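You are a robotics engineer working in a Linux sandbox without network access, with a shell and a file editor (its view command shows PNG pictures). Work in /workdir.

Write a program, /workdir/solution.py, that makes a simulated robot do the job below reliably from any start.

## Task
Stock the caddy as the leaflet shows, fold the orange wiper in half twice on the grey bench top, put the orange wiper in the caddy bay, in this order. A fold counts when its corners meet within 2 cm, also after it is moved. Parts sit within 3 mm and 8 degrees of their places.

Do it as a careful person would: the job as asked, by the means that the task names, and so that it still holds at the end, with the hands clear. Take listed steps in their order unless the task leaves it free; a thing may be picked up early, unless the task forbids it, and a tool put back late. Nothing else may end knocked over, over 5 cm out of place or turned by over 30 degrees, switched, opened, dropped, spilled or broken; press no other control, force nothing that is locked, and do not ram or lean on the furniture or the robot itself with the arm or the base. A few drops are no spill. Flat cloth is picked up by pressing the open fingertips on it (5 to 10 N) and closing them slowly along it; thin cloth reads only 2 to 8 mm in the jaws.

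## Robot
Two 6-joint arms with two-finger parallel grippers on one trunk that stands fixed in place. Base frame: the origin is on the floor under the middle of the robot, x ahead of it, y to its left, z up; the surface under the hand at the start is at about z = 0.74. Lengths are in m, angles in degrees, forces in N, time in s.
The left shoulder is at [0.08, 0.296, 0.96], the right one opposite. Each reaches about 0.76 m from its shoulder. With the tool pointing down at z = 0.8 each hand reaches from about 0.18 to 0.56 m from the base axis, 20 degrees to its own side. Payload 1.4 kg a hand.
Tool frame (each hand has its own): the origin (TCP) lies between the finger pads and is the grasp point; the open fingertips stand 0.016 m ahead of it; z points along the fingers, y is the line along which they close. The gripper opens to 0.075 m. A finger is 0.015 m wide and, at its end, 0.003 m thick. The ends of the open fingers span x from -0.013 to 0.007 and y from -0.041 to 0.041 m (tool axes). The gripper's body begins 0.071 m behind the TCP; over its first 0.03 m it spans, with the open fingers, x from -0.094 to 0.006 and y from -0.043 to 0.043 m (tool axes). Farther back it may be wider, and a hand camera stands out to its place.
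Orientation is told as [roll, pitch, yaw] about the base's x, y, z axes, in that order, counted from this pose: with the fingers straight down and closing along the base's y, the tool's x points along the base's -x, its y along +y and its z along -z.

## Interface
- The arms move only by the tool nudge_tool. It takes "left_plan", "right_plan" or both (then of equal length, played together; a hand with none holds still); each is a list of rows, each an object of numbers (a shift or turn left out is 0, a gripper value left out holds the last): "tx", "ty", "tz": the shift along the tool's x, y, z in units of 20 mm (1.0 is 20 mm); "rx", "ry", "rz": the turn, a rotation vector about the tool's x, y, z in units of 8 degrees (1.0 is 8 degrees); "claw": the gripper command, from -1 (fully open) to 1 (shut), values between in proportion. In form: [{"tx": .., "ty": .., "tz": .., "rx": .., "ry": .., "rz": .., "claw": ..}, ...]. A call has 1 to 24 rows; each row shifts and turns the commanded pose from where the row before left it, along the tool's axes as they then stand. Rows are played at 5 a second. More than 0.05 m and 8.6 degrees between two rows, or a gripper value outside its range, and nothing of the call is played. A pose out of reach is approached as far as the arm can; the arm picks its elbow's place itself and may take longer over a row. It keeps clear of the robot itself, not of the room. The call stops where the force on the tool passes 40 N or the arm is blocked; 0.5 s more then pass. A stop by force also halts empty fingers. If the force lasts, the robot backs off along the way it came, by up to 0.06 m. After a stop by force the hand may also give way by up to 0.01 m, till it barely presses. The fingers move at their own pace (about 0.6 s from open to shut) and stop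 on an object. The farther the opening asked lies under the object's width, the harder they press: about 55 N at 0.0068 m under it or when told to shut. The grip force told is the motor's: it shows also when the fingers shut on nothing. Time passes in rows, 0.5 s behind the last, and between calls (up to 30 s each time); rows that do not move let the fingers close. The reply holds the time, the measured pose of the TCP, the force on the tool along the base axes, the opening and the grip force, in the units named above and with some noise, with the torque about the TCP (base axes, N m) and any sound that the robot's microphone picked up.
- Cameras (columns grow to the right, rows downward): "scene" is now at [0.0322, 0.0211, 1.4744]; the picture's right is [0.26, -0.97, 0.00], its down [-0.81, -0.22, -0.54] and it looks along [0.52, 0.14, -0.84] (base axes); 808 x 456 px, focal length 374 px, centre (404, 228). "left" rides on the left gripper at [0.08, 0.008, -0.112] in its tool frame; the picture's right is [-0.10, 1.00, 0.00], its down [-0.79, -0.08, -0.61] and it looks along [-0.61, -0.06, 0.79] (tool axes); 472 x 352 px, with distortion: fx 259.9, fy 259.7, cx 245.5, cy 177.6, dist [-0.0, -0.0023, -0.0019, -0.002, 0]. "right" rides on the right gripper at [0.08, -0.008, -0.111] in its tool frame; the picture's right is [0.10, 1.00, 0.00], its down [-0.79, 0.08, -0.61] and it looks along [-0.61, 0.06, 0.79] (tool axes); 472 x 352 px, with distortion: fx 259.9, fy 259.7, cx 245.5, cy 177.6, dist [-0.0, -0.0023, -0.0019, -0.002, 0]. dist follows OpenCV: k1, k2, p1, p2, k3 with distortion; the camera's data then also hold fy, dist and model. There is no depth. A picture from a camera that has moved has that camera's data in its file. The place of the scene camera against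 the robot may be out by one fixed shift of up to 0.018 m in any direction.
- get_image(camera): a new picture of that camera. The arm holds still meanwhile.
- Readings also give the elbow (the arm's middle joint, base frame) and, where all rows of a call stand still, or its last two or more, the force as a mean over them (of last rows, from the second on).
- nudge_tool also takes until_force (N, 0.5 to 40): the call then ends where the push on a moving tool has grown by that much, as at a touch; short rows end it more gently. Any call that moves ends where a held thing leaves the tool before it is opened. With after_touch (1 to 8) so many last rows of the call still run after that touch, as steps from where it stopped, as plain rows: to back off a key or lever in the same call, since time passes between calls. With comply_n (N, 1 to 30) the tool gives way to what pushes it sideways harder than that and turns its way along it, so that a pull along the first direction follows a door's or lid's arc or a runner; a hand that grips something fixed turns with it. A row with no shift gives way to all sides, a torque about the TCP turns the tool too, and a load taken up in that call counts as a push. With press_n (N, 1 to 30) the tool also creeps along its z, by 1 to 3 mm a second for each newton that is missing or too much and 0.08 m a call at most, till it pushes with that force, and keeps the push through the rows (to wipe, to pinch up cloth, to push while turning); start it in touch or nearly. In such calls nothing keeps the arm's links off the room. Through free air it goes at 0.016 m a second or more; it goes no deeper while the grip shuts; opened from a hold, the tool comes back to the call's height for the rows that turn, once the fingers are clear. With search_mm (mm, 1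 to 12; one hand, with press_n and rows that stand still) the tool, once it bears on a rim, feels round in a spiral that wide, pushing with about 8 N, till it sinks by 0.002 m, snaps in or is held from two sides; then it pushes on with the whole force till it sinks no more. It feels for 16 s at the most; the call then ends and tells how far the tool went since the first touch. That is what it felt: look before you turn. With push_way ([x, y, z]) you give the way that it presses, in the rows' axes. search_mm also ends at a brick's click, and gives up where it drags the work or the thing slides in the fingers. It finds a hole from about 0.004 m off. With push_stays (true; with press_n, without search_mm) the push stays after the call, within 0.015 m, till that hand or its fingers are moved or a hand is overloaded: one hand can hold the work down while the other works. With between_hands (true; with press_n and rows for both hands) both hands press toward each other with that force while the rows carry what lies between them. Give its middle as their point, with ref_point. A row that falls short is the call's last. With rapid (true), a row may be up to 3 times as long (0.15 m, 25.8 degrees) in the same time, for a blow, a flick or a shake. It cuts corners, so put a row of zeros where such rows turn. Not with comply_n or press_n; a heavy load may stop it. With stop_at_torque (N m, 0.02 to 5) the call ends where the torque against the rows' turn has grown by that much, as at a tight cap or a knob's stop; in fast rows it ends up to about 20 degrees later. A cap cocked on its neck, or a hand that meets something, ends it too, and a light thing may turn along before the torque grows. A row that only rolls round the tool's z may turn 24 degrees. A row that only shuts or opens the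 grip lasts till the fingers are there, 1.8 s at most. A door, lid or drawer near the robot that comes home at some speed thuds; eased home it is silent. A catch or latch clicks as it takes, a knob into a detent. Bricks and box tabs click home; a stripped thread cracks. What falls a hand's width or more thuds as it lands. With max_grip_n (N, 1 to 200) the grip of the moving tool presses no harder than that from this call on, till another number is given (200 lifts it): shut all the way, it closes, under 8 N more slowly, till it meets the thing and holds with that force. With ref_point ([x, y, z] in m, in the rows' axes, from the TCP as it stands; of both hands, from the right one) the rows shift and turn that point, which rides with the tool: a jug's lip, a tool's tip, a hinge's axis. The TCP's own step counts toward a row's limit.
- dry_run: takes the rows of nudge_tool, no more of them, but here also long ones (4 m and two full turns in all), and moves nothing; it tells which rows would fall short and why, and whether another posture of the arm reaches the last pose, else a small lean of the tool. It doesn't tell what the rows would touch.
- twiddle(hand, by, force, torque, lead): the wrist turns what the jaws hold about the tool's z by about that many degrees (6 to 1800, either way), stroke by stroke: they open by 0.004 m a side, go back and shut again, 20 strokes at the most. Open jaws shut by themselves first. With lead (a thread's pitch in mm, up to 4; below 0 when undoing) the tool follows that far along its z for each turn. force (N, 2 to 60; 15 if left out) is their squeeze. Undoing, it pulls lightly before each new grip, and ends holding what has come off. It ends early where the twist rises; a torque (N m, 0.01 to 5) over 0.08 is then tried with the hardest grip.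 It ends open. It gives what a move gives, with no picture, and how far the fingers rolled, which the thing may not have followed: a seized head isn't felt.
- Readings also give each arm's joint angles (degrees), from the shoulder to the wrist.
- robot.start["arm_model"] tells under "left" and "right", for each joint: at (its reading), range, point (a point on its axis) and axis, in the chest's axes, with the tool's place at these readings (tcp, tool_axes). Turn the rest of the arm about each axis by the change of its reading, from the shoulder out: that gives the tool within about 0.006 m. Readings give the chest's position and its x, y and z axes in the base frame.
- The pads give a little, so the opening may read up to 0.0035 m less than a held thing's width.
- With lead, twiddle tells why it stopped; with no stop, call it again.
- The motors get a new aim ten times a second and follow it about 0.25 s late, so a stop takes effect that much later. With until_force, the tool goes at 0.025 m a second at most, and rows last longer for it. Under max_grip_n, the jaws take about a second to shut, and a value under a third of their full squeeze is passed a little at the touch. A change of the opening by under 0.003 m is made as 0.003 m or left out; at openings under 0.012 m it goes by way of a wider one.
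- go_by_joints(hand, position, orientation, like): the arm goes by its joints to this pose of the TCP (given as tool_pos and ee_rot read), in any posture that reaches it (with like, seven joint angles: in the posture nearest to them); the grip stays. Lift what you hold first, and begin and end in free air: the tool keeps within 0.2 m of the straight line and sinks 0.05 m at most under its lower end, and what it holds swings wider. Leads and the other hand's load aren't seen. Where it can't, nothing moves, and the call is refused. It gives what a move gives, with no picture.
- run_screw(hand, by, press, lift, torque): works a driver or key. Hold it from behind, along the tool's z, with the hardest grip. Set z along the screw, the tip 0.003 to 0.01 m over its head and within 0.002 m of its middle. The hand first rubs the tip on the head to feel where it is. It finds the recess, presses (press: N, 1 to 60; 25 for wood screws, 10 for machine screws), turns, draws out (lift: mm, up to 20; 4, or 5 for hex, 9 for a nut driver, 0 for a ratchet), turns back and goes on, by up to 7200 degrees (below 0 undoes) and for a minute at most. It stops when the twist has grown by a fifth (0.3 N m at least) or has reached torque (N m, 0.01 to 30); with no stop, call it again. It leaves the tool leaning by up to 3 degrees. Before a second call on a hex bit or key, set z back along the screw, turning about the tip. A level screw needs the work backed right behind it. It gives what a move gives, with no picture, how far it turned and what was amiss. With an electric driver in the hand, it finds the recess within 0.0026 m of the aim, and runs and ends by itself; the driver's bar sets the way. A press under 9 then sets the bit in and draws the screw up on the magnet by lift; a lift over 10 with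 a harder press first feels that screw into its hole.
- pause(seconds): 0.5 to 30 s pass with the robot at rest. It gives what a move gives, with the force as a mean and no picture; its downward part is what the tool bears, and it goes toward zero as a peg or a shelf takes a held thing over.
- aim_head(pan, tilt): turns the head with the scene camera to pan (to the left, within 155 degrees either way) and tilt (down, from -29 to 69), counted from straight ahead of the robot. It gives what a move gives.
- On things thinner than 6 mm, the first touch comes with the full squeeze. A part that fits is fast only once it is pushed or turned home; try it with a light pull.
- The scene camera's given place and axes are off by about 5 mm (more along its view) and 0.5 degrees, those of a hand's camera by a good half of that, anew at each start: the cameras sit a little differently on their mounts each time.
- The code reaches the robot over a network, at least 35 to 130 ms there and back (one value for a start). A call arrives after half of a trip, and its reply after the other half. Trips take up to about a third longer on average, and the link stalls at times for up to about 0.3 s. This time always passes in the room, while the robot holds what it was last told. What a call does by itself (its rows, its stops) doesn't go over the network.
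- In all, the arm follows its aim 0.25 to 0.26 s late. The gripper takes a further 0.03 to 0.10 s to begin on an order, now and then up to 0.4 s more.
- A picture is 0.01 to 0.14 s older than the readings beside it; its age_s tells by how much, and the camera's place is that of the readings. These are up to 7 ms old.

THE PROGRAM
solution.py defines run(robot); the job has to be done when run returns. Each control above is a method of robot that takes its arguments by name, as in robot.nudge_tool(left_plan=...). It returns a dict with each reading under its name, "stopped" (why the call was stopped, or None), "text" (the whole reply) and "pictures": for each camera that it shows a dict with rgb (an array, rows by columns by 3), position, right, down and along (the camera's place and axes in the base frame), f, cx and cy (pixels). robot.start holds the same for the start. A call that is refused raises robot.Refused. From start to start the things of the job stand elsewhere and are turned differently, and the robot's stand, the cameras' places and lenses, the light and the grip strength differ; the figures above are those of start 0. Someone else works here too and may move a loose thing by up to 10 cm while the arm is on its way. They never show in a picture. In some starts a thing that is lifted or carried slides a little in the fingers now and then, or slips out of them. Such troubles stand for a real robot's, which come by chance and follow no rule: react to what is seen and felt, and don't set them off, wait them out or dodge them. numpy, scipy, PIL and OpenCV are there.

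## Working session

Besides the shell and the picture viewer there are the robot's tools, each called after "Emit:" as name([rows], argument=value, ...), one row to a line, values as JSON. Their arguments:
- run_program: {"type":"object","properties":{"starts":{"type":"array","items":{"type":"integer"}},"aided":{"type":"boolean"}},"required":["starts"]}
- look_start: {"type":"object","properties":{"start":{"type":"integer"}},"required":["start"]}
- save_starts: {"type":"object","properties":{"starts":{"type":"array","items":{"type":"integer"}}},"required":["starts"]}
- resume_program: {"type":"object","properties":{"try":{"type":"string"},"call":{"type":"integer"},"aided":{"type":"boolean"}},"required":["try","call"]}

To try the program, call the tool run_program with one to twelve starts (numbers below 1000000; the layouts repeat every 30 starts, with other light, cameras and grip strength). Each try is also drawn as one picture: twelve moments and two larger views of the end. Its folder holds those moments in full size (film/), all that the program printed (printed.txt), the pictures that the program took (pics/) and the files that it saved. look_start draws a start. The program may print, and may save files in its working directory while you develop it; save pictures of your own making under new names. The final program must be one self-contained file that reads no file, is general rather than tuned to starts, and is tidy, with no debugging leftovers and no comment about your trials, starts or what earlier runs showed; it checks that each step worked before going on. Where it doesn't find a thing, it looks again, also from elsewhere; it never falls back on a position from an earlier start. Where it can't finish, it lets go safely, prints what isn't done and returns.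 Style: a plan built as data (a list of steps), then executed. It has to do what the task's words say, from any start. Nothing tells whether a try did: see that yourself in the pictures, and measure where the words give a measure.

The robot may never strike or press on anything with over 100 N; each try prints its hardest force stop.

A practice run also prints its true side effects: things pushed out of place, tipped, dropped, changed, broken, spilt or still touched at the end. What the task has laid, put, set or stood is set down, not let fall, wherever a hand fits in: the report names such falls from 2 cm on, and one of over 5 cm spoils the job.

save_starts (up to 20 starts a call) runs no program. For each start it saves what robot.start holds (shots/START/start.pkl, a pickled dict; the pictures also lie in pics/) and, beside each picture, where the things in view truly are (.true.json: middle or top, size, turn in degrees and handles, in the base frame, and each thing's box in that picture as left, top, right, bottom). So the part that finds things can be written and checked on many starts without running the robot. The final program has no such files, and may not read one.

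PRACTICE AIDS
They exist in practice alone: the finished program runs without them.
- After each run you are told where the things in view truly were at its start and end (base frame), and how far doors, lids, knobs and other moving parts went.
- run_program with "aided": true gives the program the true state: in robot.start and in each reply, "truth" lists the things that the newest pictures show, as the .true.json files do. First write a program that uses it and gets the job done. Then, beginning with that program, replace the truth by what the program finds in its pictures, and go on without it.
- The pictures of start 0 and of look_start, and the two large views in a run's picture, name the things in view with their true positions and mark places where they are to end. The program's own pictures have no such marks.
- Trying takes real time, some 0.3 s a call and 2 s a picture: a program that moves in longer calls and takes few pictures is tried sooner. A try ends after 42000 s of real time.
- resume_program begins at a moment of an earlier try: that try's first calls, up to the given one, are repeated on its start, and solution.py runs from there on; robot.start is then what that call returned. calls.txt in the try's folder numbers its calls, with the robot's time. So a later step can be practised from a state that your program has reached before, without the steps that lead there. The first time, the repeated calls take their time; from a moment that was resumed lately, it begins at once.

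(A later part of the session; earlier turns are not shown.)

```bash
cd /workdir/dev; cat src/35_parts.py src/40_room.py
```

```text
# ---------------------------------------------------------------- finding parts


def brightness(rgb):
    return np.log(np.asarray(rgb, np.float32) + 20).mean(-1, keepdims=True)


class PaintMaps:
    """For each paint, how much each pixel of a view looks like it: 1 at best, 0 like the bench."""

    def __init__(self, view, bench):
        self.view, self.maps = view, {}
        rgb = blurred(view.rgb, 0.7) * np.float32(128 / bench)
        shrink = 4 if view.tool is None else 12
        light = brightness(rgb)
        plain = (np.linalg.norm(tint(rgb), axis=-1) < 0.15) & (np.abs(light[..., 0] - np.log(148)) < 0.55)
        small = cv2.resize(np.where(plain, light[..., 0], np.float32(np.log(148))), None, fx=1 / shrink,
                           fy=1 / shrink, interpolation=cv2.INTER_AREA)
        around = cv2.resize(ndimage.median_filter(small, 9), rgb.shape[1::-1])
        self.features = np.concatenate([tint(rgb), light - around[..., None]], -1)

    def __getitem__(self, paint):
        if paint not in self.maps:
            hue = tint(PAINTS[paint])
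            scale = np.float32([1, 1, 1, 0.3 if np.linalg.norm(hue) > 0.3 else 0.8])
            want = np.r_[hue, brightness(PAINTS[paint]) - np.log(148)].astype(np.float32) * scale
            seen = self.features * scale
            share = seen @ want / (want @ want)
            stray = ((seen**2).sum(-1) - share**2 * (want @ want)) / (want @ want + 0.1)
            self.maps[paint] = np.clip(1 - (1 - share) ** 2 - 8 * stray, -0.3, 1).astype(np.float32)
        return self.maps[paint]


def across_view(feet, axes, eye, height):
    """At parts' axes: the directions toward the eye and to the side, and how steeply it looks down."""
    sight = unit(eye - feet - axes * height)
    steep = (sight * axes).sum(-1, keepdims=True)
    toward = unit(sight - steep * axes)
    return toward, np.cross(axes, toward), steep[..., 0]


def match_part(maps, kind, feet, axes, hidden=None):
    """How well the kind's paints fit a view at each of these places: about 1 at best."""
    view = maps.view
    toward, side, steep = across_view(feet, axes, view.eye, kind.length / 2)
    flat = np.sqrt(1 - steep**2)

    def values(paint, spots):
        height, radius, angle = np.array(spots).T[..., None]
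        points = (feet[:, None] + axes[..., None, :] * height
                  + radius * (np.cos(angle) * toward[:, None] + np.sin(angle) * side[:, None]))
        pixels = view.project(points)
        seen = view.inside(pixels) if hidden is None else view.inside(pixels) & ~hidden(pixels)
        return view.sample(pixels, maps[paint]) * seen

    total, area = np.zeros(len(feet)), np.zeros(len(feet))
    for (low, inner, _), (high, outer, paint) in zip(kind.shape, kind.shape[1:]):
        if paint is None:
            continue
        shares = (np.arange(count := 1 + int((high - low) / 9)) + 0.5) / count
        spots = [((low + s * (high - low)) / 1000, (inner + s * (outer - inner)) / 1000, angle)
                 for s in shares if not kind.label[0] < low + s * (high - low) < kind.label[1]
                 for angle in ((-0.6, 0, 0.6) if outer else (0, 1.6, 3.1, 4.7))]
        if spots:
            facing = (inner + outer) * (high - low) * flat + np.pi / 2 * (inner**2 - outer**2) * steep
            facing = np.maximum(facing, 0) * (1 if paint == kind.paint else 2)
            total += facing * values(paint, spots).mean(1)
            area += facing
    blur = 2.5 * np.linalg.norm(view.eye - feet.mean(0)) / view.focal[0]
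    beside = [(share * kind.heights[2], kind.radius + 0.002 + blur, angle)
              for share in (0.3, 0.6, 0.9) for angle in (-np.pi / 2, np.pi / 2)]
    return total / np.maximum(area, 1e-6) - 0.8 * np.maximum(values(kind.paint, beside), 0).mean(1)


def best_places(maps, kind, chart, allowed, count=4):
    """The places on the bench where the kind best fits standing, each with its score."""
    feet = chart.points(BENCH_Z)
    view = maps.view
    low = view.sample(view.project(feet + UP * kind.heights[2] * 0.35), maps[kind.paint])
    likely = allowed & ndimage.binary_dilation(low > 0.3, iterations=3)
    scores = np.full(chart.shape, -1.0)
    cells = np.argwhere(likely)
    for batch in np.array_split(cells, 1 + len(cells) // 20000):
        if len(batch):
            scores[tuple(batch.T)] = match_part(maps, kind, feet[tuple(batch.T)], UP)
    tops = np.argwhere((scores == ndimage.maximum_filter(scores, 9)) & (scores > 0.15))
    tops = sorted(map(tuple, tops), key=lambda cell: -scores[cell])[:count]
    return [(scores[cell], feet[cell]) for cell in tops]


def part_outline(part, view, pose):
    """Points on a part's outline in a view, as height, x and y about its axis; outward normals."""
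    kind, frame = part.kind, frame_about(part)
    toward, side, _ = across_view(part.foot, part.axis, pose[:3, 3], kind.length / 2)
    heights = np.concatenate([np.arange(low + 0.001, high - 0.0005, 0.002) for low, high, narrower in
                              zip(kind.heights, kind.heights[1:], -np.diff(kind.radii)) if abs(narrower) < 0.002])
    near = np.linalg.norm(np.cross(pose[:3, 3] - part.foot, part.axis))
    points, outward = [], []
    for sign in (-1, 1):
        radii = kind.radius_at(heights)[:, None]
        normal = unit(sign * side + toward * radii / near)
        points.append(part.foot + heights[:, None] * part.axis + radii * normal)
        outward.append(normal)
    points, outward = np.concatenate(points), np.concatenate(outward)
    pixels, normals = image_normals(view, points, part.axis, pose)
    normals *= np.sign(((view.project(points + 1e-3 * outward, pose) - pixels) * normals).sum(1, keepdims=True))
    around = level(np.arange(0, 360, 5.0)) @ frame[:3, :3].T
    up = unit(np.diff(view.project(part.foot + np.outer([0, kind.length], part.axis), pose), axis=0)[0])
    turns = np.radians(np.linspace(-60, 60, 13))[:, None]
    for rims, sign in ((slice(0, 2), -1), (slice(-3, -1), 1)):
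        rim = (part.foot + kind.heights[rims, None, None] * part.axis + kind.radii[rims, None, None] * around)
        rim = rim.reshape(-1, 3)
        ways = sign * (np.cos(turns) * up + np.sin(turns) * [up[1], -up[0]])
        points = np.r_[points, rim[(view.project(rim, pose) @ ways.T).argmax(0)]]
        normals = np.r_[normals, ways]
    return carry(np.linalg.inv(frame), points), normals


def frame_about(part):
    x = unit(np.cross([0.3, 0.9, 0.1] if abs(part.axis[2]) > 0.5 else UP, part.axis))
    return pose_of(part.foot, np.stack([x, np.cross(part.axis, x), part.axis], 1))


def edge_marks(view, pixels, normals, reach):
    """The sharpest change of colour along each normal, and whether there is one."""
    steps = np.arange(-reach, reach + 0.1, 0.5)
    inner, outer = (view.sample(pixels[:, None] + (steps + aside)[:, None] * normals[:, None], view.smooth)
                    for aside in (-0.8, 0.8))
    change = inner - outer
    change -= 0.5 * change.mean(-1, keepdims=True)
    offsets, strength, found = peaks(np.linalg.norm(change, axis=-1), steps)
    return pixels + offsets[:, None] * normals, found & (strength > 4) & view.inside(pixels, 4)


def fit_part(part, sights, prior, reaches=(6, 4, 2.5, 1.5)):
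    """Fit a part's outline to views; returns the part and the share of the outline that was seen.

    sights lists a view, its camera's pose and a test for pixels hidden in it; prior(part) gives
    the misses, in standard deviations, of what else is known.
    """
    share = 0.0
    for reach in reaches:
        frame, marks, count = frame_about(part), [], 0
        for view, pose, hidden in sights:
            points, normals = part_outline(part, view, pose)
            pixels = view.project(carry(frame, points), pose)
            seen, found = edge_marks(view, pixels, normals, reach)
            free = view.inside(pixels, 4) & ~hidden(pixels)
            count += free.sum()
            marks.append((view, pose, points[found & free], seen[found & free], normals[found & free]))

        def placed(five):
            return frame @ small_motion(np.r_[five[:3] / 1000, np.radians(five[3:]), 0])

        def edge_misses(pose_now):
            return np.concatenate([((view.project(carry(pose_now, points), pose) - seen) * normals).sum(1)
                                   for view, pose, points, seen, normals in marks])

        def misses(five):
            now = placed(five)
            edges = edge_misses(now)
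            soft = np.sign(edges) * reach / 3 * np.sqrt(np.log1p((edges * 3 / reach) ** 2))
            return np.r_[soft, prior(Part(part.kind, now[:3, 3], now[:3, 2]))]

        best = placed(least_squares(misses, np.zeros(5), diff_step=None, max_nfev=12).x)
        part = Part(part.kind, best[:3, 3], best[:3, 2])
        share = (np.abs(edge_misses(best)) < 1.0).sum() / max(count, 30)
    return part, share


def standing_on(z, spread=0.0008):
    """What is known of a part that stands on a level surface."""
    return lambda part: np.r_[(part.foot[2] - z) / spread, part.axis[:2] / np.radians(0.3)]


def cover(view, pose, hand=None, parts=(), grow=2):
    """A test for pixels that a hand's own fingers or these parts take up in a view."""
    mask = np.zeros(view.rgb.shape[:2], np.uint8)
    solids = []
    if hand is not None:
        tool, opening = hand
        for side in (-1, 1):
            solids.append(carry(tool, [(x, side * (opening / 2 + out), z) for z, far_x, thick in FINGER_SHAPE
                                       for x in (0.007, far_x) for out in (0, thick)]))
        solids.append(carry(tool, list(product((-0.094, 0.008), (-0.06, 0.06), (-0.062, -0.1)))))
    around = level(np.arange(0, 360, 20.0))
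    for part in parts:
        rings = [around * radius + UP * height for height, radius in zip(part.kind.heights, part.kind.radii)]
        solids += [carry(frame_about(part), np.r_[low, high]) for low, high in zip(rings, rings[1:])]
    for solid in solids:
        if ((solid - pose[:3, 3]) @ pose[:3, 2] > 0.01).all():
            cv2.fillConvexPoly(mask, cv2.convexHull(np.round(view.project(solid, pose)).astype(np.int32)), 1)
    mask = cv2.dilate(mask, np.ones((2 * grow + 1,) * 2, np.uint8))

    def hidden(pixels):
        cells = np.clip(np.round(pixels), 0, np.array(mask.shape[::-1]) - 1).astype(int)
        return mask[cells[..., 1], cells[..., 0]] > 0

    return hidden


# ---------------------------------------------------------------- keeping clear

# Balls along an arm: shares of shoulder, elbow and the two wrist points, and the radius.
ARM_BALLS = np.array([(0, 1 - s, s, 0, 0.045) for s in np.linspace(0, 1, 6)] + [(0, 0, 0.3, 0.7, 0.042)])
TRUNK = (-0.3, -0.44, 0.84), (0.145, 0.44, 0.93)
TWEAKS = np.array(list(product(range(-70, 71, 10), range(-70, 71, 10), (-30, 0, 30))), float)


def other(hand):
    return "left" if hand == "right" else "right"


def box_distance(points, low, high):
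    outside = np.maximum(np.subtract(low, points), points - high)
    return np.linalg.norm(np.maximum(outside, 0), axis=-1) + np.minimum(outside.max(-1), 0)


def arm_balls(hand, points, axes, opening):
    """Middles and radii of balls that fill hand and arm at these tool points and axes."""
    balls = hand_balls(hand, opening)
    joints = arm_points(hand, solve_arm(hand, points, axes)[0])
    middles = [points[..., None, :] + balls[:, :3] @ np.swapaxes(axes, -1, -2), ARM_BALLS[:, :4] @ joints]
    return np.concatenate(middles, -2), np.r_[balls[:, 3], ARM_BALLS[:, 4]]


def balls_at(hand, pose, opening=0.04):
    return arm_balls(hand, pose[:3, 3], pose[:3, :3], opening)


def balls_apart(balls, others):
    """The least gap between each of many sets of balls and one other set."""
    (middles, radii), (other_middles, other_radii) = balls, others
    gaps = (cdist(middles.reshape(-1, 3), other_middles) - other_radii).min(1)
    return (gaps.reshape(middles.shape[:-1]) - radii).min(-1)


@dataclass
class Room:
    """What stands on and around the bench."""

    caddy: np.ndarray
    front: float
    wall: float
    leaflet: tuple
    parts: dict = field(default_factory=dict)

    def distance(self, points, but=None):
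        """How far points are from everything other than the bench top."""
        local = carry(np.linalg.inv(self.caddy), points)
        outer = box_distance(local, np.r_[-CADDY_HALF, 0], np.r_[CADDY_HALF, DECK_Z])
        bay = box_distance(local - BAY_MIDDLE, (-BAY_HALF, -BAY_HALF, 0), (BAY_HALF, BAY_HALF, 2))
        gaps = [np.maximum(outer, -bay), self.wall - points[..., 1], box_distance(points, *self.leaflet),
                box_distance(points, *TRUNK)]
        return np.min(gaps + [part.distance(points) for kind, part in self.parts.items() if kind != but], 0)

    def clearance(self, balls, but=None):
        """The least gap that balls leave; the fingers' small ones may come down to the bench."""
        middles, radii = balls
        above = np.where(radii > 0.0075, middles[..., 2] - BENCH_Z, np.inf)
        return (np.minimum(self.distance(middles, but), above) - radii).min(-1)


def crowding(gaps, wanted):
    """A cost that is nothing at the wanted gap and steep toward no gap."""
    return 30 * (np.maximum(wanted - gaps, 0) / wanted) ** 2 + 300 * (gaps < 0.15 * wanted)


def plan_track(room, hand, wishes, others, opening, free_end=True):
    """Poses that keep the wished fingertip places, turned as little as reach and clearance need.

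    The first wish is where the hand is; others lists the other arm's balls at each wish.
    """
    turns = Rotation.from_rotvec(TWEAKS, degrees=True).as_matrix()
    changes = cdist(TWEAKS, TWEAKS, "sqeuclidean") / 20**2
    sizes = (TWEAKS**2).sum(1) / 35**2
    total, layers = np.where(sizes > 0, np.inf, 0), []
    for wish, beside in zip(wishes[1:], others[1:]):
        axes = turns @ wish[:3, :3]
        points = carry(wish, FINGER_END) - axes @ FINGER_END
        fits = in_reach(hand, points, axes, spare=0.012, room=6)
        costs = sizes + 2000 + 5000 * np.maximum(0.012 - solve_arm(hand, points, axes)[1], 0)
        if fits.any():
            balls = arm_balls(hand, points[fits], axes[fits], opening)
            costs[fits] = (sizes[fits] + crowding(room.clearance(balls), 0.02)
                           + crowding(balls_apart(balls, beside), 0.05))
        through = total[:, None] + changes
        layers.append((through.argmin(0), points, axes))
        total = through.min(0) + costs
    choice, track = total.argmin() if free_end else sizes.argmin(), []
    dbg('track', hand, len(wishes), round(total[choice], 1))  #dbg
    for before, points, axes in reversed(layers):
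        track.insert(0, pose_of(points[choice], axes[choice]))
        choice = before[choice]
    return track


def follow(rig, room, wishes, free_end=True, **options):
    """Lead one hand or both through equally many wished poses."""
    count = len(next(iter(wishes.values())))
    tracks = {hand: [arm.pose] + list(wishes.get(hand, [arm.pose] * count)) for hand, arm in rig.arms.items()}
    for hand in wishes:
        beside = [balls_at(other(hand), pose) for pose in tracks[other(hand)]]
        opening = max(rig.arms[hand].opening, options.get("opening") or 0)
        tracks[hand][1:] = plan_track(room, hand, tracks[hand], beside, opening, free_end)
    stopped = rig.move_together({hand: tracks[hand][1:] for hand in wishes}, **options)
    behind = max(gap(rig.arms[hand].pose, tracks[hand][-1])[0] for hand in wishes)
    if stopped or behind > 0.04:
        raise Trouble(f"a move was cut short ({stopped or 'out of reach'})")


def heading_for(hand, pose):
    """The tool's heading if it were stood upright, counted from the way that its arm points."""
    x, z = pose[:3, 0], pose[:3, 2]
    radial = heading_of(pose[:3, 3] - arm_root(hand))
    return radial + wrapped(heading_of(-x - x[2] / (1 - z[2]) * (z - UP)) - radial)


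def turning(hand, start, end, share):
    """Axes part of the way between two poses, going round by the side that the wrist allows."""
    first, last = heading_for(hand, start), heading_for(hand, end)
    untwisted = blend(start @ turn_about_z(first), end @ turn_about_z(last), share)
    return (untwisted @ turn_about_z(-first - share * (last - first)))[:3, :3]


def at_tip(tip, axes):
    return pose_of(tip - axes @ FINGER_END, axes)


def arch(hand, start, end, height, count=8):
    """Wished poses that rise to a height, cross over and come down."""
    first, last = carry(start, FINGER_END), carry(end, FINGER_END)
    tops = [at_height(tip, max(tip[2], height)) for tip in (first, last)]
    shares = np.linspace(0, 1, count - 1)
    return [at_tip(tops[0] + share * (tops[1] - tops[0]), turning(hand, start, end, share)) for share in shares] + [end]


def travel(rig, room, goals, height=BENCH_Z + 0.13, **options):
    ways = {hand: arch(hand, rig.arms[hand].pose, goal, height) for hand, goal in goals.items()}
    follow(rig, room, ways, free_end=False, **options)
```

```bash
cd /workdir/dev; cat src/60_wiper.py dbg.py build.py L.sh c4.py c5.py
```

```text
# ---------------------------------------------------------------- seeing the wiper

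WIPER_SIDE = 0.30
WIPER_Z = BENCH_Z + 0.002
WIPER_CHART = Chart((0.10, -0.85), (0.90, 0.40), 0.001)


def wiper_cover(view):
    """For each pixel the share that the wiper takes up; None if no large orange patch is seen."""
    red, green, blue = np.moveaxis(view.smooth + 5, -1, 0)
    orange = (red > 2.0 * blue) & (red > 1.45 * green) & (green > 1.15 * blue)
    core = largest_patch(ndimage.binary_opening(orange, np.ones((5, 5))))
    if core.sum() < 250:
        return None
    warm = view.rgb[..., 0] - view.rgb[..., 2]
    usual = blurred(warm * core, 4) / np.maximum(blurred(core, 4), 1e-6)
    usual = np.where(ndimage.binary_dilation(core, iterations=12), usual, np.inf)
    return np.where(core, 1, np.clip(warm / np.maximum(usual, 0.5 * np.median(warm[core])), 0, 1)).astype(np.float32)


class Outline:
    """The wiper's outline as if it all lay at one height, counter-clockwise from above."""

    def __init__(self, view, z=WIPER_Z):
        cover = wiper_cover(view)
        if cover is None:
            raise Trouble("the wiper is not seen")
        pixels = view.project(WIPER_CHART.points(z))
        mask = (view.sample(pixels, blurred(cover, 0.5)) > 0.5) & view.inside(pixels, 0)
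        self.mask = ndimage.binary_fill_holes(largest_patch(mask))
        if not self.mask.any():
            raise Trouble("the wiper is not on the bench")
        border = cv2.findContours(self.mask.astype(np.uint8), cv2.RETR_EXTERNAL, cv2.CHAIN_APPROX_NONE)[0][0]
        places = WIPER_CHART.place(border[:, 0, ::-1])
        self.points = np.c_[places, np.full(len(places), z)]
        self.area = self.mask.sum() * WIPER_CHART.cell**2
        self.middle = at_height(WIPER_CHART.place(np.argwhere(self.mask).mean(0)), z)

    def farthest(self, heading):
        return self.points[(self.points @ level(heading)).argmax()]

    def sharpness(self):
        """At each point: 0 where the outline is straight, 1 at a right angle."""
        return 2 - 4 * WIPER_CHART.read(blurred(self.mask, 12), self.points)

    @cached_property
    def depth(self):
        return ndimage.distance_transform_edt(self.mask) * WIPER_CHART.cell


# ---------------------------------------------------------------- handling the wiper

PINCH_OPENING = 0.036


@dataclass
class Pinch:
    """Two fingertip places on the cloth: the outer one is swept to the inner one."""

    inner: np.ndarray
    outer: np.ndarray
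    heading: float
    cost: float = 0.0

    def moved(self, motion):
        return Pinch(carry(motion, self.inner), carry(motion, self.outer), self.heading + heading_of(motion[:3, 0]))

    @property
    def middle(self):
        return (self.inner + self.outer) / 2

    @property
    def opening(self):
        return np.linalg.norm(self.inner - self.outer) - FINGER_SHAPE[0][2]


def tip_of(pose):
    """The lowest point between the fingertips."""
    return carry(pose, FINGER_END + [np.clip(-0.1 * pose[2, 0], 0, 0.007), 0, 0])


def pinch_poses(room, hand, pinch):
    """Poses with level jaws that put the fingertips on a pinch's places, each with its cost."""
    leans = np.arange(-20, 56, 5.0)
    axes = tool_axes(pinch.heading, leans)
    points = pinch.middle - axes @ FINGER_END - axes[:, :, 0] * np.clip(leans / 600, 0, 0.007)[:, None]
    fits = in_reach(hand, points, axes, spare=0.015, room=8) & in_reach(hand, points + 0.03 * UP, axes, spare=0.005)
    twist = wrapped(pinch.heading - heading_of(pinch.middle - arm_root(hand)))
    costs = (leans / 25) ** 2 + (twist / 60) ** 2 + crowding(room.clearance(arm_balls(hand, points, axes, pinch.opening)), 0.015)
    return [(costs[k], pose_of(points[k], axes[k])) for k in np.flatnonzero(fits & (costs < 100))]


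def pinches_near(outline, corner, toward, inset=0.008, opening=None):
    """For each heading the pinch nearest to a corner that has both fingertips on the cloth.

    Those cost least that close along the line to the point toward.
    """
    places = Chart(corner - 0.06, corner + 0.06, 0.002).points(WIPER_Z).reshape(-1, 3)
    line = unit(at_height(toward - corner, 0))
    for heading in np.arange(-180, 180, 7.5):
        apart = level(heading + 90) * ((opening or PINCH_OPENING) / 2 + 0.0015)
        apart *= 1 if apart @ line > 0 else -1
        inside = np.minimum(*(WIPER_CHART.read(outline.depth, places + side * apart) for side in (-1, 1)))
        costs = np.linalg.norm(places - corner, axis=1) + 5 * np.maximum(inset - inside, 0)
        place = places[costs.argmin()]
        yield Pinch(place + apart, place - apart, heading, costs.min() / 0.01 + 6 * (1 - unit(apart) @ line))


def choose_pinches(room, candidates, motion=None):
    """The cheapest pinch and pose for each hand that keep the arms apart, also once moved."""
    options = {}
    for hand, pinches in candidates.items():
        options[hand] = []
        for pinch in pinches:
            stages = [pinch] if motion is None else [pinch, pinch.moved(motion)]
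            for choice in product(*(sorted(pinch_poses(room, hand, each), key=lambda o: o[0])[::2] for each in stages)):
                options[hand].append((pinch.cost + sum(cost for cost, _ in choice), pinch, [pose for _, pose in choice]))
        options[hand] = sorted(options[hand], key=lambda option: option[0])[:60]
    for choice in sorted(product(*options.values()), key=lambda choice: sum(option[0] for option in choice)):
        stages = zip(*([balls_at(hand, pose) for pose in option[2]] for hand, option in zip(options, choice)))
        if len(choice) == 1 or all(balls_apart(*stage) > 0.04 for stage in stages):
            dbg('chosen', [(round(c, 1), p.heading, p.inner, [round(np.degrees(np.arcsin(-q[2, 0]))) for q in ps]) for c, p, ps in choice])  #dbg
            return {hand: option[1:] for hand, option in zip(options, choice)}
    raise Trouble("the hands cannot take the wiper where it lies")


def touch_down(rig, poses):
    """From just above these poses, lower the fingertips until they touch."""
    above = {hand: shifted(pose, 0.010 * UP) for hand, pose in poses.items()}
    rig.move_together({hand: [pose] for hand, pose in above.items()}, step=0.02)
    rig.settle(above, within=0.002, tries=2)
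    for hand in poses:
        rig.push(hand, -0.03 * UP, step=0.005, until_force=3)
        dbg('touch', hand, tip_of(rig.arms[hand].pose) - tip_of(poses[hand]), rig.arms[hand].force)  #dbg


def offset_seen(view, hand, outline, near):
    """By how much a hand's camera sees the cloth around a point shifted against an outline."""
    seen = wiper_cover(view)
    if seen is None:
        raise Trouble("the wiper has been moved")
    window, wider = (Chart(near - reach, near + reach, 0.001).points(WIPER_Z) for reach in (0.06, 0.075))
    pixels = view.project(wider)
    free = view.inside(pixels) & ~cover(view, view.pose, (view.tool, view.opening), grow=4)(pixels)
    expected = 2 * WIPER_CHART.read(outline.mask, window) - 1
    scores = cv2.matchTemplate(np.float32((2 * view.sample(pixels, seen) - 1) * free), np.float32(expected), cv2.TM_CCORR)
    scores /= np.maximum(cv2.matchTemplate(np.float32(free), np.ones(expected.shape, np.float32), cv2.TM_CCORR), 1)
    shifts = (np.moveaxis(np.indices(scores.shape), 0, -1) - (np.array(scores.shape) - 1) / 2) * 0.001
    best = np.unravel_index((scores - 100 * (shifts**2).sum(-1)).argmax(), scores.shape)
    dbg('offset', hand, shifts[best], scores[best])  #dbg
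    if scores[best] < 0.5:
        raise Trouble("the wiper has been moved")
    return at_height(shifts[best], 0)


def take_pinches(rig, room, outline, choice, force=8):
    """Press the fingertips on the cloth and close them along it; returns the jaws' openings."""
    poses = {hand: stages[0] for hand, (_, stages) in choice.items()}
    opening = max(pinch.opening for pinch, _ in choice.values())
    travel(rig, room, {hand: shifted(pose, 0.04 * UP) for hand, pose in poses.items()}, opening=opening)
    for hand, (pinch, _) in choice.items():
        poses[hand] = shifted(poses[hand], offset_seen(rig.look(hand), hand, outline, pinch.middle))
    touch_down(rig, poses)
    for hand, (pinch, _) in choice.items():
        rig.look(hand)  #dbg
        rig.sweep({hand: np.zeros(3)}, opening, 0, press_n=force, push_way=(-rig.arms[hand].read[2, :3]).tolist())
        dbg('pinched', hand, tip_of(rig.arms[hand].pose) - tip_of(poses[hand]), rig.arms[hand].force, rig.arms[hand].opening)  #dbg
        rig.look(hand)  #dbg
    rig.lift_off(choice, 0.045)
    return {hand: rig.arms[hand].opening for hand in choice}


def tips(rig, hands=SIDE):
    return {hand: tip_of(rig.arms[hand].pose) for hand in hands}


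def lead_wiper(rig, room, tracks, ends=None, step=0.025, **options):
    """Lead fingertips along equally long lists of points while the hands turn toward end poses."""
    wishes = {}
    for hand, track in tracks.items():
        start = rig.arms[hand].pose
        shares = np.arange(1, len(track) + 1) / len(track)
        wishes[hand] = [at_tip(point, turning(hand, start, ends[hand] if ends else start, share))
                        for point, share in zip(track, shares)]
    follow(rig, room, wishes, step=step, **options)
    if any(rig.arms[hand].opening < 0.0008 for hand in tracks):
        raise Trouble("the wiper slipped out of the fingers")


def let_go(rig, room, hands, opening=0.03):
    rig.play({hand: [rig.arms[hand].command] for hand in hands}, opening=opening, rest=1)
    travel(rig, room, {hand: park_pose(hand) for hand in hands})


# ---- dev only
import pickle as _pk, time as _time, os as _os
np.set_printoptions(precision=4, suppress=True, linewidth=200)
class _D: n=0; t0=_time.time(); truth={}; calls=0; time=0; on=True; last=None; tag=''
def dbg(*a):
    if _D.on: print(f'[{_time.time()-_D.t0:.0f}s c{_D.calls} t{_D.time}]',*a,file=open('log.txt','a'))
    else: print(*a)
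def dbg_move(rig,hand,reply,options):
    arm=rig.arms[hand]
    print(f'c{_D.calls} t{reply["time"]}',hand,'at',arm.point,'lag',np.round((arm.command[:3,3]-arm.read[:3,3])*1e3,1),round(gap(arm.command,arm.read)[1],1),'F',arm.force,'open',arm.opening,options,reply['stopped'],
          [l for l in reply['text'].split('\n') if not l.startswith(('left_','right_','time:','chest','head pan')) and 'joints allow' not in l],file=open('moves.txt','a'))
def dbg_view(rig,camera,view):
    d=dict(vars(view)); d['rgb']=np.clip(np.round(view.rgb),0,255).astype(np.uint8)
    view.n=_D.n
    _pk.dump(dict(view=d,cam=camera,truth=_D.truth,calls=_D.calls),open(f'v{_D.n:03d}_{camera}.pkl','wb')); _D.n+=1
def dbg_save(name,**k):
    if _D.on: _pk.dump(k,open(f's{_D.n:03d}_{name}.pkl','wb'))
def dbg_img(name,im):
    if _D.on: cv2.imwrite(f'i{_D.n:03d}_{name}.png',np.clip(im,0,255).astype(np.uint8)[...,::-1])
class Rec:
    def __init__(s,r):
        s._r=r; s.start=r.start; s.Refused=r.Refused; s._t(r.start)
    def _t(s,rep):
        _D.last=rep; _D.time=rep.get('time',_D.time)
        _D.truth={**_D.truth,**{t['name']:t for t in rep.get('truth') or []}}
    def __getattr__(s,n):
        def f(**k):
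            rep=getattr(s._r,n)(**k); _D.calls+=1; s._t(rep); return rep
        return f
def load_view(f):
    d=_pk.load(open(f,'rb')); v=View.__new__(View); vars(v).update(d['view']); v.rgb=v.rgb.astype(np.float32); v.truth=d['truth']; v.cam=d['cam']; v.calls=d['calls']; return v
def start_sig(robot):
    p=robot.start['pictures']; return tuple(np.round(np.r_[p['scene']['position'],robot.start['head pan, tilt']],3).tolist())
def dev_setup(robot,park=True):
    rig=Rig(robot); sig=start_sig(robot) if 'left' in robot.start.get('pictures',{}) else None
    if park:
        rig.swing({h:park_pose(h) for h in SIDE}); rig.take(robot.aim_head(pan=0,tilt=57))
    if sig in _CAL or (sig is None and _USE):
        c=_CAL[sig or _USE]
        for h,a in rig.arms.items(): a.errors,a.camera_error=map(np.array,c['arms'][h])
        rig.scene_error=np.array(c['scene']); caddy=np.array(c['caddy'])
    else:
        view=rig.look('scene'); seen=find_caddy(view)
        caddy=calibrate(rig,seen)
        rig.scene_error=fit_scene_camera(view,caddy,seen)
    dbg_save('cal',sig=sig,caddy=caddy,arms={h:(a.errors,a.camera_error) for h,a in rig.arms.items()},scene=rig.scene_error)
    _D.caddy=caddy
    return rig,caddy
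def mine(points):
    T=_D.truth
    if 'care caddy' in T: c=T['care caddy']; P=caddy_pose(*c['centre'][:2],c['yaw']+90)
    elif 'caddy bay' in T: c=T['caddy bay']; P=caddy_pose(*(c.get('top') or c['centre'])[:2],c['yaw']+90)@pose_of([0.05,0,0])
    else: return np.array(points)
    return carry(_D.caddy@np.linalg.inv(P),points)
def W(tag=''):
    if 'orange wiper' not in _D.truth: return
    w=_D.truth['orange wiper']; c=mine(w['own_corners']); dbg('wiper',tag,np.round(c,3).tolist(),w['lies_open'],w['top_z'],'sides',np.round(np.linalg.norm(c-np.roll(c,1,0),axis=1),3)); return c
def dev_room(caddy):
    cx,cy=caddy[:2,3]
    return Room(caddy,cx-0.19,cy+0.385,((cx+0.235,cy-0.36,0.7),(cx+0.5,cy+0.22,1.06)),{k:Part(k,at_height(carry(caddy,k.socket),BAY_Z)) for k in KINDS})
#!/usr/bin/env python3
"""build.py [exp.py|dev|final] [start to use when resuming] : solution.py from src/ (+ dbg + experiment); also lib.py for offline use"""
import sys,glob,os,re,pickle
import numpy as np
os.chdir(os.path.dirname(os.path.abspath(__file__)))
src=''.join(open(f).read() for f in sorted(glob.glob('src/*.py')))
cal=pickle.load(open('calcache.pkl','rb')) if os.path.exists('calcache.pkl') else {}
L=lambda a:np.round(a,6).tolist()
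for f in sorted(glob.glob('../runs/*/s*_cal.pkl')):
    c=pickle.load(open(f,'rb'))
    if c.get('sig'): cal[c['sig']]=dict(start=int(f.split('/')[2].split('start')[1]),caddy=L(c['caddy']),scene=L(c['scene']),arms={h:(L(a),L(b)) for h,(a,b) in c['arms'].items()})
pickle.dump(cal,open('calcache.pkl','wb'))
use=[s for s,c in cal.items() if len(sys.argv)>2 and c['start']==int(sys.argv[2])]
d=open('dbg.py').read()+f'\n_CAL={cal!r}\n_USE={use[0] if use else None}\n'
open('lib.py','w').write(src+'\n'+d+'\n_D.on=False\n')
if len(sys.argv)>1:
    if sys.argv[1]=='final':
        out=''.join(l for l in src.splitlines(True) if not l.rstrip().endswith('#dbg')).rstrip()+'\n'
    else:
        out=src+'\n'+d+'\n'+(open(sys.argv[1]).read() if sys.argv[1]!='dev' else '')+'\n_run=run\ndef run(robot):\n    try: _run(Rec(robot))\n    except Exception:\n        import traceback; dbg(traceback.format_exc()[-900:])\n'
    compile(out,'solution.py','exec'); open('../solution.py','w').write(out)
#!/bin/bash
# L.sh RUN [cols] [scale] [lo] [hi] [filter]
cd /workdir/dev; grep -v "] track .* [0-9]\{1,2\}\.[0-9]$" ../runs/$1/log.txt | sed 's/np.float64//g; s/array//g' | cut -c1-230; python3 mv.py $1 ${4:-0} ${5:-999} ${2:-5} ${3:-1} $6
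def line(a,b,n): return a+(np.asarray(b)-a)*np.linspace(0,1,n+1)[1:,None]
def lift_and_lay(rig,room,ends,span,mid_y,x_far,length=0.29,drag=0.09):
    t=tips(rig); m0=(t['left']+t['right'])/2; h0=heading_of(t['left']-t['right'])
    top=np.array([x_far+drag,mid_y,BENCH_Z+length+0.03]); S=np.linspace(0,1,9)[1:]
    M=m0+(top-m0)*np.c_[S**2,S**2,np.minimum(1.3*S,1)]; D=level(h0+wrapped(90-h0)*np.clip(2*S-1,0,1))*span/2
    lead_wiper(rig,room,{'left':M+D,'right':M-D},ends,step=0.03,rest=2)
    rig.look('scene'); W('hanging'); dbg([(a.opening,a.force) for a in rig.arms.values()])
    end=np.array([x_far-0.22,mid_y,BENCH_Z+0.06])
    M=line(top,end,8); D=level(90)*span/2
    lead_wiper(rig,room,{'left':M+D,'right':M-D},ends)
def take_end(rig,room,o,corners,inward,left_y,x_far):
    width=np.linalg.norm(corners['left']-corners['right']); turn=wrapped(180-inward)
    goal=np.array([x_far,left_y,WIPER_Z]); motion=pose_of(goal)@turn_about_z(turn)@pose_of(-corners['left'])
    choice=choose_pinches(room,{h:list(pinches_near(o,corners[h],corners[other(h)])) for h in SIDE},motion)
    dbg(corners,take_pinches(rig,room,choice)); W('pinched')
    span=np.linalg.norm(choice['left'][0].inner-choice['right'][0].inner)-0.002
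    lift_and_lay(rig,room,{h:c[1][1] for h,c in choice.items()},span,left_y-width/2,x_far)
    rig.look('left'); rig.look('right'); W('laid')
    return choice,motion
def fold(rig,room,o,corners,inward,left_y,x_far):
    choice,motion=take_end(rig,room,o,corners,inward,left_y,x_far)
    final={h:choice[h][0].moved(motion) for h in SIDE}; poses={h:shifted(choice[h][1][1],final[h].inner-final[h].middle) for h in SIDE}
    away=level(0); t=tips(rig); tr={}
    for h in SIDE:
        peak=final[h].inner-away*0.142+UP*0.142
        tr[h]=np.r_[line(t[h],peak,4),line(peak,final[h].inner+(UP-away)*0.05,4)]
    lead_wiper(rig,room,tr,poses,step=0.02)
    T={}
    for h in SIDE: T[h]=Outline(rig.look(h)).farthest(45*SIDE[h])
    dbg('targets',T); W('over')
    turn=wrapped(heading_of(T['left']-T['right'])-heading_of(corners['left']-corners['right']))
    final={h:choice[h][0].moved(pose_of(T[h])@turn_about_z(turn)@pose_of(-corners[h])) for h in SIDE}
    sel=choose_pinches(room,{h:[final[h]] for h in SIDE}); poses={h:shifted(sel[h][1][0],final[h].inner-final[h].middle) for h in SIDE}
    touch_down(rig,poses); W('down')
    for h in SIDE: rig.look(h)
    rig.sweep({h:1.4*(final[h].middle-final[h].inner)-0.003*UP for h in SIDE},0.003,PINCH_OPENING)
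    for h in SIDE: rig.look(h); dbg('opened',h,tips(rig)[h]-final[h].middle,rig.arms[h].force)
    travel(rig,room,{h:park_pose(h) for h in SIDE})
    o=Outline(rig.look('scene')); W('folded'); return o

def hem_pinch(o,a,b,inward,opening,inset=0.010):
    mid=(a+b)/2+level(inward)*inset; ap=unit(b-a)*(opening/2+0.0015)
    return [Pinch(mid+ap,mid-ap,wrapped(inward+180))]
def fold2(rig,room,o,a,b,inward,mid_y,x_far,opening=0.06,h='right'):
    turn=wrapped(180-inward); motion=pose_of([x_far,mid_y,WIPER_Z])@turn_about_z(turn)@pose_of(-(a+b)/2)
    choice=choose_pinches(room,{h:hem_pinch(o,a,b,inward,opening)},motion); p,(p0,p1)=choice[h]
    dbg(a,b,take_pinches(rig,room,choice)); W('pinched'); rig.look('scene')
    m0=tips(rig)[h]; top=np.array([x_far+0.07,mid_y,BENCH_Z+0.32]); S=np.linspace(0,1,9)[1:]
    M=m0+(top-m0)*np.c_[S,S,np.minimum(1.3*S,1)]+np.sin(np.pi*S)[:,None]*level(inward)*0.06
    lead_wiper(rig,room,{h:M},{h:p1},step=0.03,rest=2); rig.look('scene'); rig.look('left'); W('hanging'); dbg(rig.arms[h].opening)
    end=np.array([x_far-0.22,mid_y,BENCH_Z+0.06])
    lead_wiper(rig,room,{h:line(top,end,8)},{h:p1}); rig.look('scene'); rig.look(h); W('laid')
    f=p.moved(motion).middle; away=level(0); peak=f-away*0.142+UP*0.142
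    lead_wiper(rig,room,{h:np.r_[line(end,peak,4),line(peak,f+(UP-away)*0.05,4)]},{h:p1},step=0.02)
    o=Outline(rig.look(h)); A,B=o.farthest(45),o.farthest(-45); dbg('targets',A,B); W('over')
    motion=pose_of((A+B)/2)@turn_about_z(wrapped(heading_of(A-B)-90-inward-180))@pose_of(-(a+b)/2)
    pose=choose_pinches(room,{h:[p.moved(motion)]})[h][1][0]
    touch_down(rig,{h:pose}); W('down'); rig.look(h)
    rig.sweep({h:-0.003*UP},0.005,opening); rig.look(h)
    travel(rig,room,{h:park_pose(h)}); rig.look('scene'); W('folded2')
def run(robot):
    rig,caddy=dev_setup(robot,park=False); room=dev_room(caddy); cx,cy=caddy[:2,3]; ly=cy-0.16
    for step in STEPS:
        o=Outline(rig.look('scene')); W(step)
        c={'left':o.farthest(45),'right':o.farthest(-45)}; d=heading_of(c['right']-c['left'])
        if step=='lay':
            take_end(rig,room,o,c,d-90,ly,0.47); let_go(rig,room,SIDE)
        if step=='fold1': fold(rig,room,o,c,d-90,ly,0.47)
        if step=='fold2':
            b=o.farthest(d-135); b=c['left']+level(d-90)*((b-c['left'])@level(d-90)); fold2(rig,room,o,c['left'],b,d,ly-0.10,0.47)
STEPS=['lay','fold1','fold2']
def line(a,b,n): return a+(np.asarray(b)-a)*np.linspace(0,1,n+1)[1:,None]
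def stretch(rig,n=8):
    L,R=rig.arms['left'],rig.arms['right']
    for k in range(n):
        t=tips(rig); dbg('span',np.linalg.norm(t['left']-t['right']).round(4),R.force[1]-L.force[1],L.opening,R.opening)
        if R.force[1]-L.force[1]>4: break
        rig.play({h:[shifted(a.command,[0,0.007*SIDE[h],0])] for h,a in rig.arms.items()},rest=2)
    return np.linalg.norm(t['left']-t['right'])
def shake(rig,by,n=3):
    rig.play({h:[shifted(a.command,k*np.array(by)) for k in [1,-1]*n+[0]] for h,a in rig.arms.items()},step=0.14,rapid=True,rest=3)
def run(robot):
    rig,caddy=dev_setup(robot,park=False); room=dev_room(caddy); cx,cy=caddy[:2,3]; ly=cy-0.16; x_far=0.47; my=ly-0.15
    for k,op in enumerate((0.036,0.036,0.030)):
        o=Outline(rig.look('scene')); W('start'); c={'left':o.farthest(45),'right':o.farthest(-45)}
        choice=choose_pinches(room,{h:list(pinches_near(o,c[h],c[h]+level(o_in(o,c[h])),0.008,op)) for h in SIDE})
        r=take_pinches(rig,room,o,choice); dbg(c,r)
        if min(r.values())<0.0008: let_go(rig,room,SIDE); continue
        ends={h:ch[1][0] for h,ch in choice.items()}; span=np.linalg.norm(choice['left'][0].inner-choice['right'][0].inner)
        t=tips(rig); m0=(t['left']+t['right'])/2; h0=heading_of(t['left']-t['right'])
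        top=np.array([x_far+0.09,my,BENCH_Z+0.32]); S=np.linspace(0,1,9)[1:]
        M=m0+(top-m0)*np.c_[S**2,S**2,np.minimum(1.3*S,1)]; D=level(h0+wrapped(90-h0)*np.clip(2*S-1,0,1))*span/2
        lead_wiper(rig,room,{'left':M+D,'right':M-D},ends,step=0.03,rest=2); rig.look('scene'); W('hanging')
        span=stretch(rig); rig.look('scene'); W('taut')
        if k==0: robot.pause(seconds=3); rig.look('scene'); W('waited')
        shake(rig,[0.03,0,0] if k!=1 else [0,0,0.035]); rig.look('scene'); W('shaken')
        M=line(top,[x_far-0.22,my,BENCH_Z+0.05],8); D=level(90)*(span+0.004)/2
        lead_wiper(rig,room,{'left':M+D,'right':M-D},ends); rig.look('left'); rig.look('right'); W('laid')
        let_go(rig,room,SIDE)
    rig.look('scene'); W('end')
def o_in(o,point,within=0.035):
    offsets = WIPER_CHART.place(np.argwhere(o.mask)) - point[:2]
    return heading_of(offsets[np.linalg.norm(offsets, axis=1) < within].mean(0))
```

```bash
cd /workdir/dev
python3 - <<'E'
import json,glob
for n in range(0,30,3):
    t=json.load(open(f'/workdir/shots/{n}/pics/000_scene.true.json'))['things']
    for x in t:
        if 'wiper' in x['name']: print(n,{k:v for k,v in x.items() if k not in('name','box')})
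E
cat mv.py; tail -30 ../runs/022*/moves.txt | cut -c1-220 | grep -n "open 0.02" | head
```

```text
0 {'centre': [0.424, -0.151, 0.764], 'corners': [[0.476, -0.223, 0.751], [0.371, -0.069, 0.741], [0.333, -0.107, 0.75], [0.429, -0.251, 0.747]], 'top_z': 0.809, 'own_corners': [[0.425, -0.152, 0.741], [0.429, -0.251, 0.747], [0.478, -0.137, 0.753], [0.371, -0.069, 0.741]], 'lies_open': 0.18}
3 {'centre': [0.599, -0.229, 0.763], 'corners': [[0.68, -0.184, 0.753], [0.57, -0.114, 0.741], [0.541, -0.25, 0.746], [0.592, -0.332, 0.76]], 'top_z': 0.808, 'own_corners': [[0.594, -0.241, 0.742], [0.592, -0.314, 0.741], [0.639, -0.219, 0.741], [0.57, -0.114, 0.741]], 'lies_open': 0.22}
6 {'centre': [0.6, -0.101, 0.763], 'corners': [[0.694, -0.049, 0.752], [0.63, 0.018, 0.744], [0.535, -0.176, 0.754], [0.541, -0.19, 0.746]], 'top_z': 0.805, 'own_corners': [[0.59, -0.102, 0.742], [0.541, -0.19, 0.746], [0.63, -0.075, 0.759], [0.63, 0.018, 0.744]], 'lies_open': 0.25}
9 {'centre': [0.468, -0.257, 0.761], 'corners': [[0.554, -0.236, 0.741], [0.492, -0.137, 0.742], [0.392, -0.333, 0.754], [0.436, -0.335, 0.755]], 'top_z': 0.806, 'own_corners': [[0.459, -0.256, 0.741], [0.394, -0.328, 0.741], [0.495, -0.233, 0.742], [0.492, -0.137, 0.742]], 'lies_open': 0.22}
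12 {'centre': [0.437, -0.177, 0.758], 'corners': [[0.536, -0.151, 0.745], [0.478, -0.079, 0.741], [0.363, -0.216, 0.763], [0.377, -0.265, 0.742]], 'top_z': 0.8, 'own_corners': [[0.422, -0.177, 0.741], [0.377, -0.265, 0.742], [0.463, -0.158, 0.761], [0.42, -0.083, 0.741]], 'lies_open': 0.25}
15 {'centre': [0.539, -0.325, 0.765], 'corners': [[0.594, -0.364, 0.767], [0.567, -0.213, 0.748], [0.512, -0.231, 0.756], [0.489, -0.413, 0.754]], 'top_z': 0.818, 'own_corners': [[0.526, -0.315, 0.741], [0.492, -0.413, 0.741], [0.579, -0.31, 0.741], [0.567, -0.213, 0.748]], 'lies_open': 0.19}
18 {'centre': [0.491, -0.18, 0.763], 'corners': [[0.526, -0.267, 0.753], [0.487, -0.105, 0.773], [0.425, -0.1, 0.753], [0.475, -0.269, 0.741]], 'top_z': 0.799, 'own_corners': [[0.496, -0.176, 0.741], [0.475, -0.269, 0.741], [0.477, -0.152, 0.789], [0.455, -0.087, 0.741]], 'lies_open': 0.2}
21 {'centre': [0.486, -0.219, 0.763], 'corners': [[0.572, -0.175, 0.741], [0.477, -0.093, 0.741], [0.423, -0.276, 0.764], [0.487, -0.298, 0.746]], 'top_z': 0.805, 'own_corners': [[0.482, -0.229, 0.743], [0.447, -0.305, 0.744], [0.506, -0.185, 0.741], [0.477, -0.093, 0.741]], 'lies_open': 0.25}
24 {'centre': [0.543, -0.32, 0.764], 'corners': [[0.627, -0.291, 0.75], [0.524, -0.226, 0.754], [0.491, -0.413, 0.742], [0.533, -0.406, 0.747]], 'top_z': 0.808, 'own_corners': [[0.542, -0.316, 0.741], [0.491, -0.413, 0.742], [0.57, -0.3, 0.741], [0.569, -0.209, 0.741]], 'lies_open': 0.21}
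27 {'centre': [0.612, -0.244, 0.763], 'corners': [[0.695, -0.239, 0.741], [0.637, -0.137, 0.741], [0.546, -0.319, 0.749], [0.598, -0.323, 0.748]], 'top_z': 0.808, 'own_corners': [[0.61, -0.243, 0.741], [0.546, -0.319, 0.749], [0.645, -0.218, 0.751], [0.637, -0.137, 0.741]], 'lies_open': 0.19}
import sys,pickle,cv2,numpy as np,glob
from mont import mont
def vimg(f,box=None):
    d=pickle.load(open(f,'rb')); im=d['view']['rgb'][...,::-1]
    if d['cam']!='scene': im=cv2.resize(np.ascontiguousarray(im[::-1,::-1]),(348,260),interpolation=cv2.INTER_AREA)
    else: im=im[100:360,320:668] if box is None else im[box[1]:box[3],box[0]:box[2]]
    im=np.ascontiguousarray(im); cv2.putText(im,f.split('/')[-1][:-4],(3,12),0,0.45,(0,0,255),1); return im
if __name__=='__main__':
    lo,hi=int(sys.argv[2]),int(sys.argv[3]); cols=int(sys.argv[4]); sc=float(sys.argv[5]); ims=[]
    for run in sys.argv[1].split(','):
        fs=[f for f in sorted(glob.glob(f'../runs/{run}/v*.pkl')) if lo<=int(f.split('/')[-1][1:4])<=hi and (len(sys.argv)<7 or sys.argv[6] in f)]
        ims+=[vimg(f) for f in fs]; ims+=[ims[0]*0]*(-len(ims)%cols)
    mont(ims,'../view/v.png',cols,sc)
2:c34 t171.9 right at [ 0.4061 -0.3647  0.7937] lag [ 1.8 -0.6  8.2] 0.6 F [-0.6 -0.1 -1.1] open 0.0211 {} None []
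4:c35 t176.6 right at [ 0.5492 -0.3602  1.0844] lag [  3.2   0.2 -11.7] 1.8 F [-1.4  -0.32 -1.1 ] open 0.0211 {} None []
6:c37 t177.9 right at [ 0.5493 -0.3648  1.0847] lag [  2.9  -2.1 -12. ] 1.6 F [0.4  0.34 0.56] open 0.0211 {} None []
8:c38 t179.1 right at [ 0.5486 -0.3726  1.079 ] lag [ 3.1 -1.2 -6.2] 0.8 F [1.33 0.22 0.98] open 0.0211 {} None []
10:c39 t180.2 right at [ 0.5491 -0.3793  1.076 ] lag [ 2.3 -1.4 -3.2] 0.5 F [ 1.79 -0.22  0.98] open 0.0211 {} None []
12:c40 t181.4 right at [ 0.5498 -0.3868  1.0762] lag [ 1.2 -0.7 -3.5] 0.5 F [1.78 0.36 1.24] open 0.0211 {} None []
14:c41 t182.6 right at [ 0.5497 -0.3937  1.0756] lag [ 1.  -0.7 -3. ] 0.4 F [1.07 0.19 0.63] open 0.0211 {} None []
16:c42 t183.8 right at [ 0.5492 -0.4     1.0758] lag [ 1.2 -1.2 -3.2] 0.4 F [1.89 0.04 1.01] open 0.0211 {} None []
18:c43 t184.9 right at [ 0.549  -0.4082  1.0757] lag [ 1.   0.1 -3.2] 0.4 F [ 1.79 -0.09  0.9 ] open 0.0211 {} None []
20:c44 t186.1 right at [ 0.5488 -0.4152  1.0744] lag [ 0.9  0.3 -2. ] 0.3 F [2.48 0.27 0.86] open 0.0211 {} None []
```

```bash
cd /workdir/dev; grep -n "^c2[7-9]\|^c3[0-4]" ../runs/022*/moves.txt | cut -c1-330; ls ../runs/022*/ | head -30; sed -n 30,36p ../runs/022*/calls.txt | cut -c1-400
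```

```text
26:c27 t162.6 right at [ 0.4074 -0.3646  0.7566] lag [-10.4  -3.2 -30.3] 2.4 F [ 0.5 -0.4  0.6] open 0.0359 {'until_force': 3} stopped in row 5 (right hand): the force on the tool changed by as much as was asked; the commanded pose now lies on the row's line, as far along as the tool got ["stopped in row 5 (right hand): the forc
27:c29 t167.8 left at [ 0.3832 -0.145   0.7608] lag [0. 0. 0.] 0.0 F [-0.89  1.43  5.95] open 0.0019 {} None []
28:c32 t170.7 right at [ 0.4075 -0.3654  0.7568] lag [0. 0. 0.] 0.0 F [-0.86  0.21  5.29] open 0.0211 {} stopped in row 7 (right hand): the held thing left the tool; the commanded pose is now the measured one ['stopped in row 7 (right hand): the held thing left the tool; the commanded pose is now the measured one']
29:c34 t171.9 left at [ 0.3829 -0.1413  0.794 ] lag [ 0.4 -3.5 11.5] 1.2 F [ 1.8 -1.3 -1.2] open 0.0019 {} None []
30:c34 t171.9 right at [ 0.4061 -0.3647  0.7937] lag [ 1.8 -0.6  8.2] 0.6 F [-0.6 -0.1 -1.1] open 0.0211 {} None []
calls.txt
film
film.png
log.txt
moves.txt
pics
printed.txt
s000_cal.pkl
solution.py
v000_scene.pkl
v001_left.pkl
v002_right.pkl
v003_left.pkl
v004_left.pkl
v005_right.pkl
v006_right.pkl
v007_scene.pkl
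v008_left.pkl
v009_right.pkl
v010_left.pkl
v011_left.pkl
v012_right.pkl
v013_right.pkl
v014_scene.pkl
v015_scene.pkl
v016_scene.pkl
v017_left.pkl
v018_right.pkl
v019_scene.pkl
30 60.2 s nudge_tool
31 61.4 s nudge_tool
32 62.5 s nudge_tool
33 63.7 s nudge_tool
34 64.9 s nudge_tool
35 65.0 s get_image
36 67.3 s nudge_tool
```

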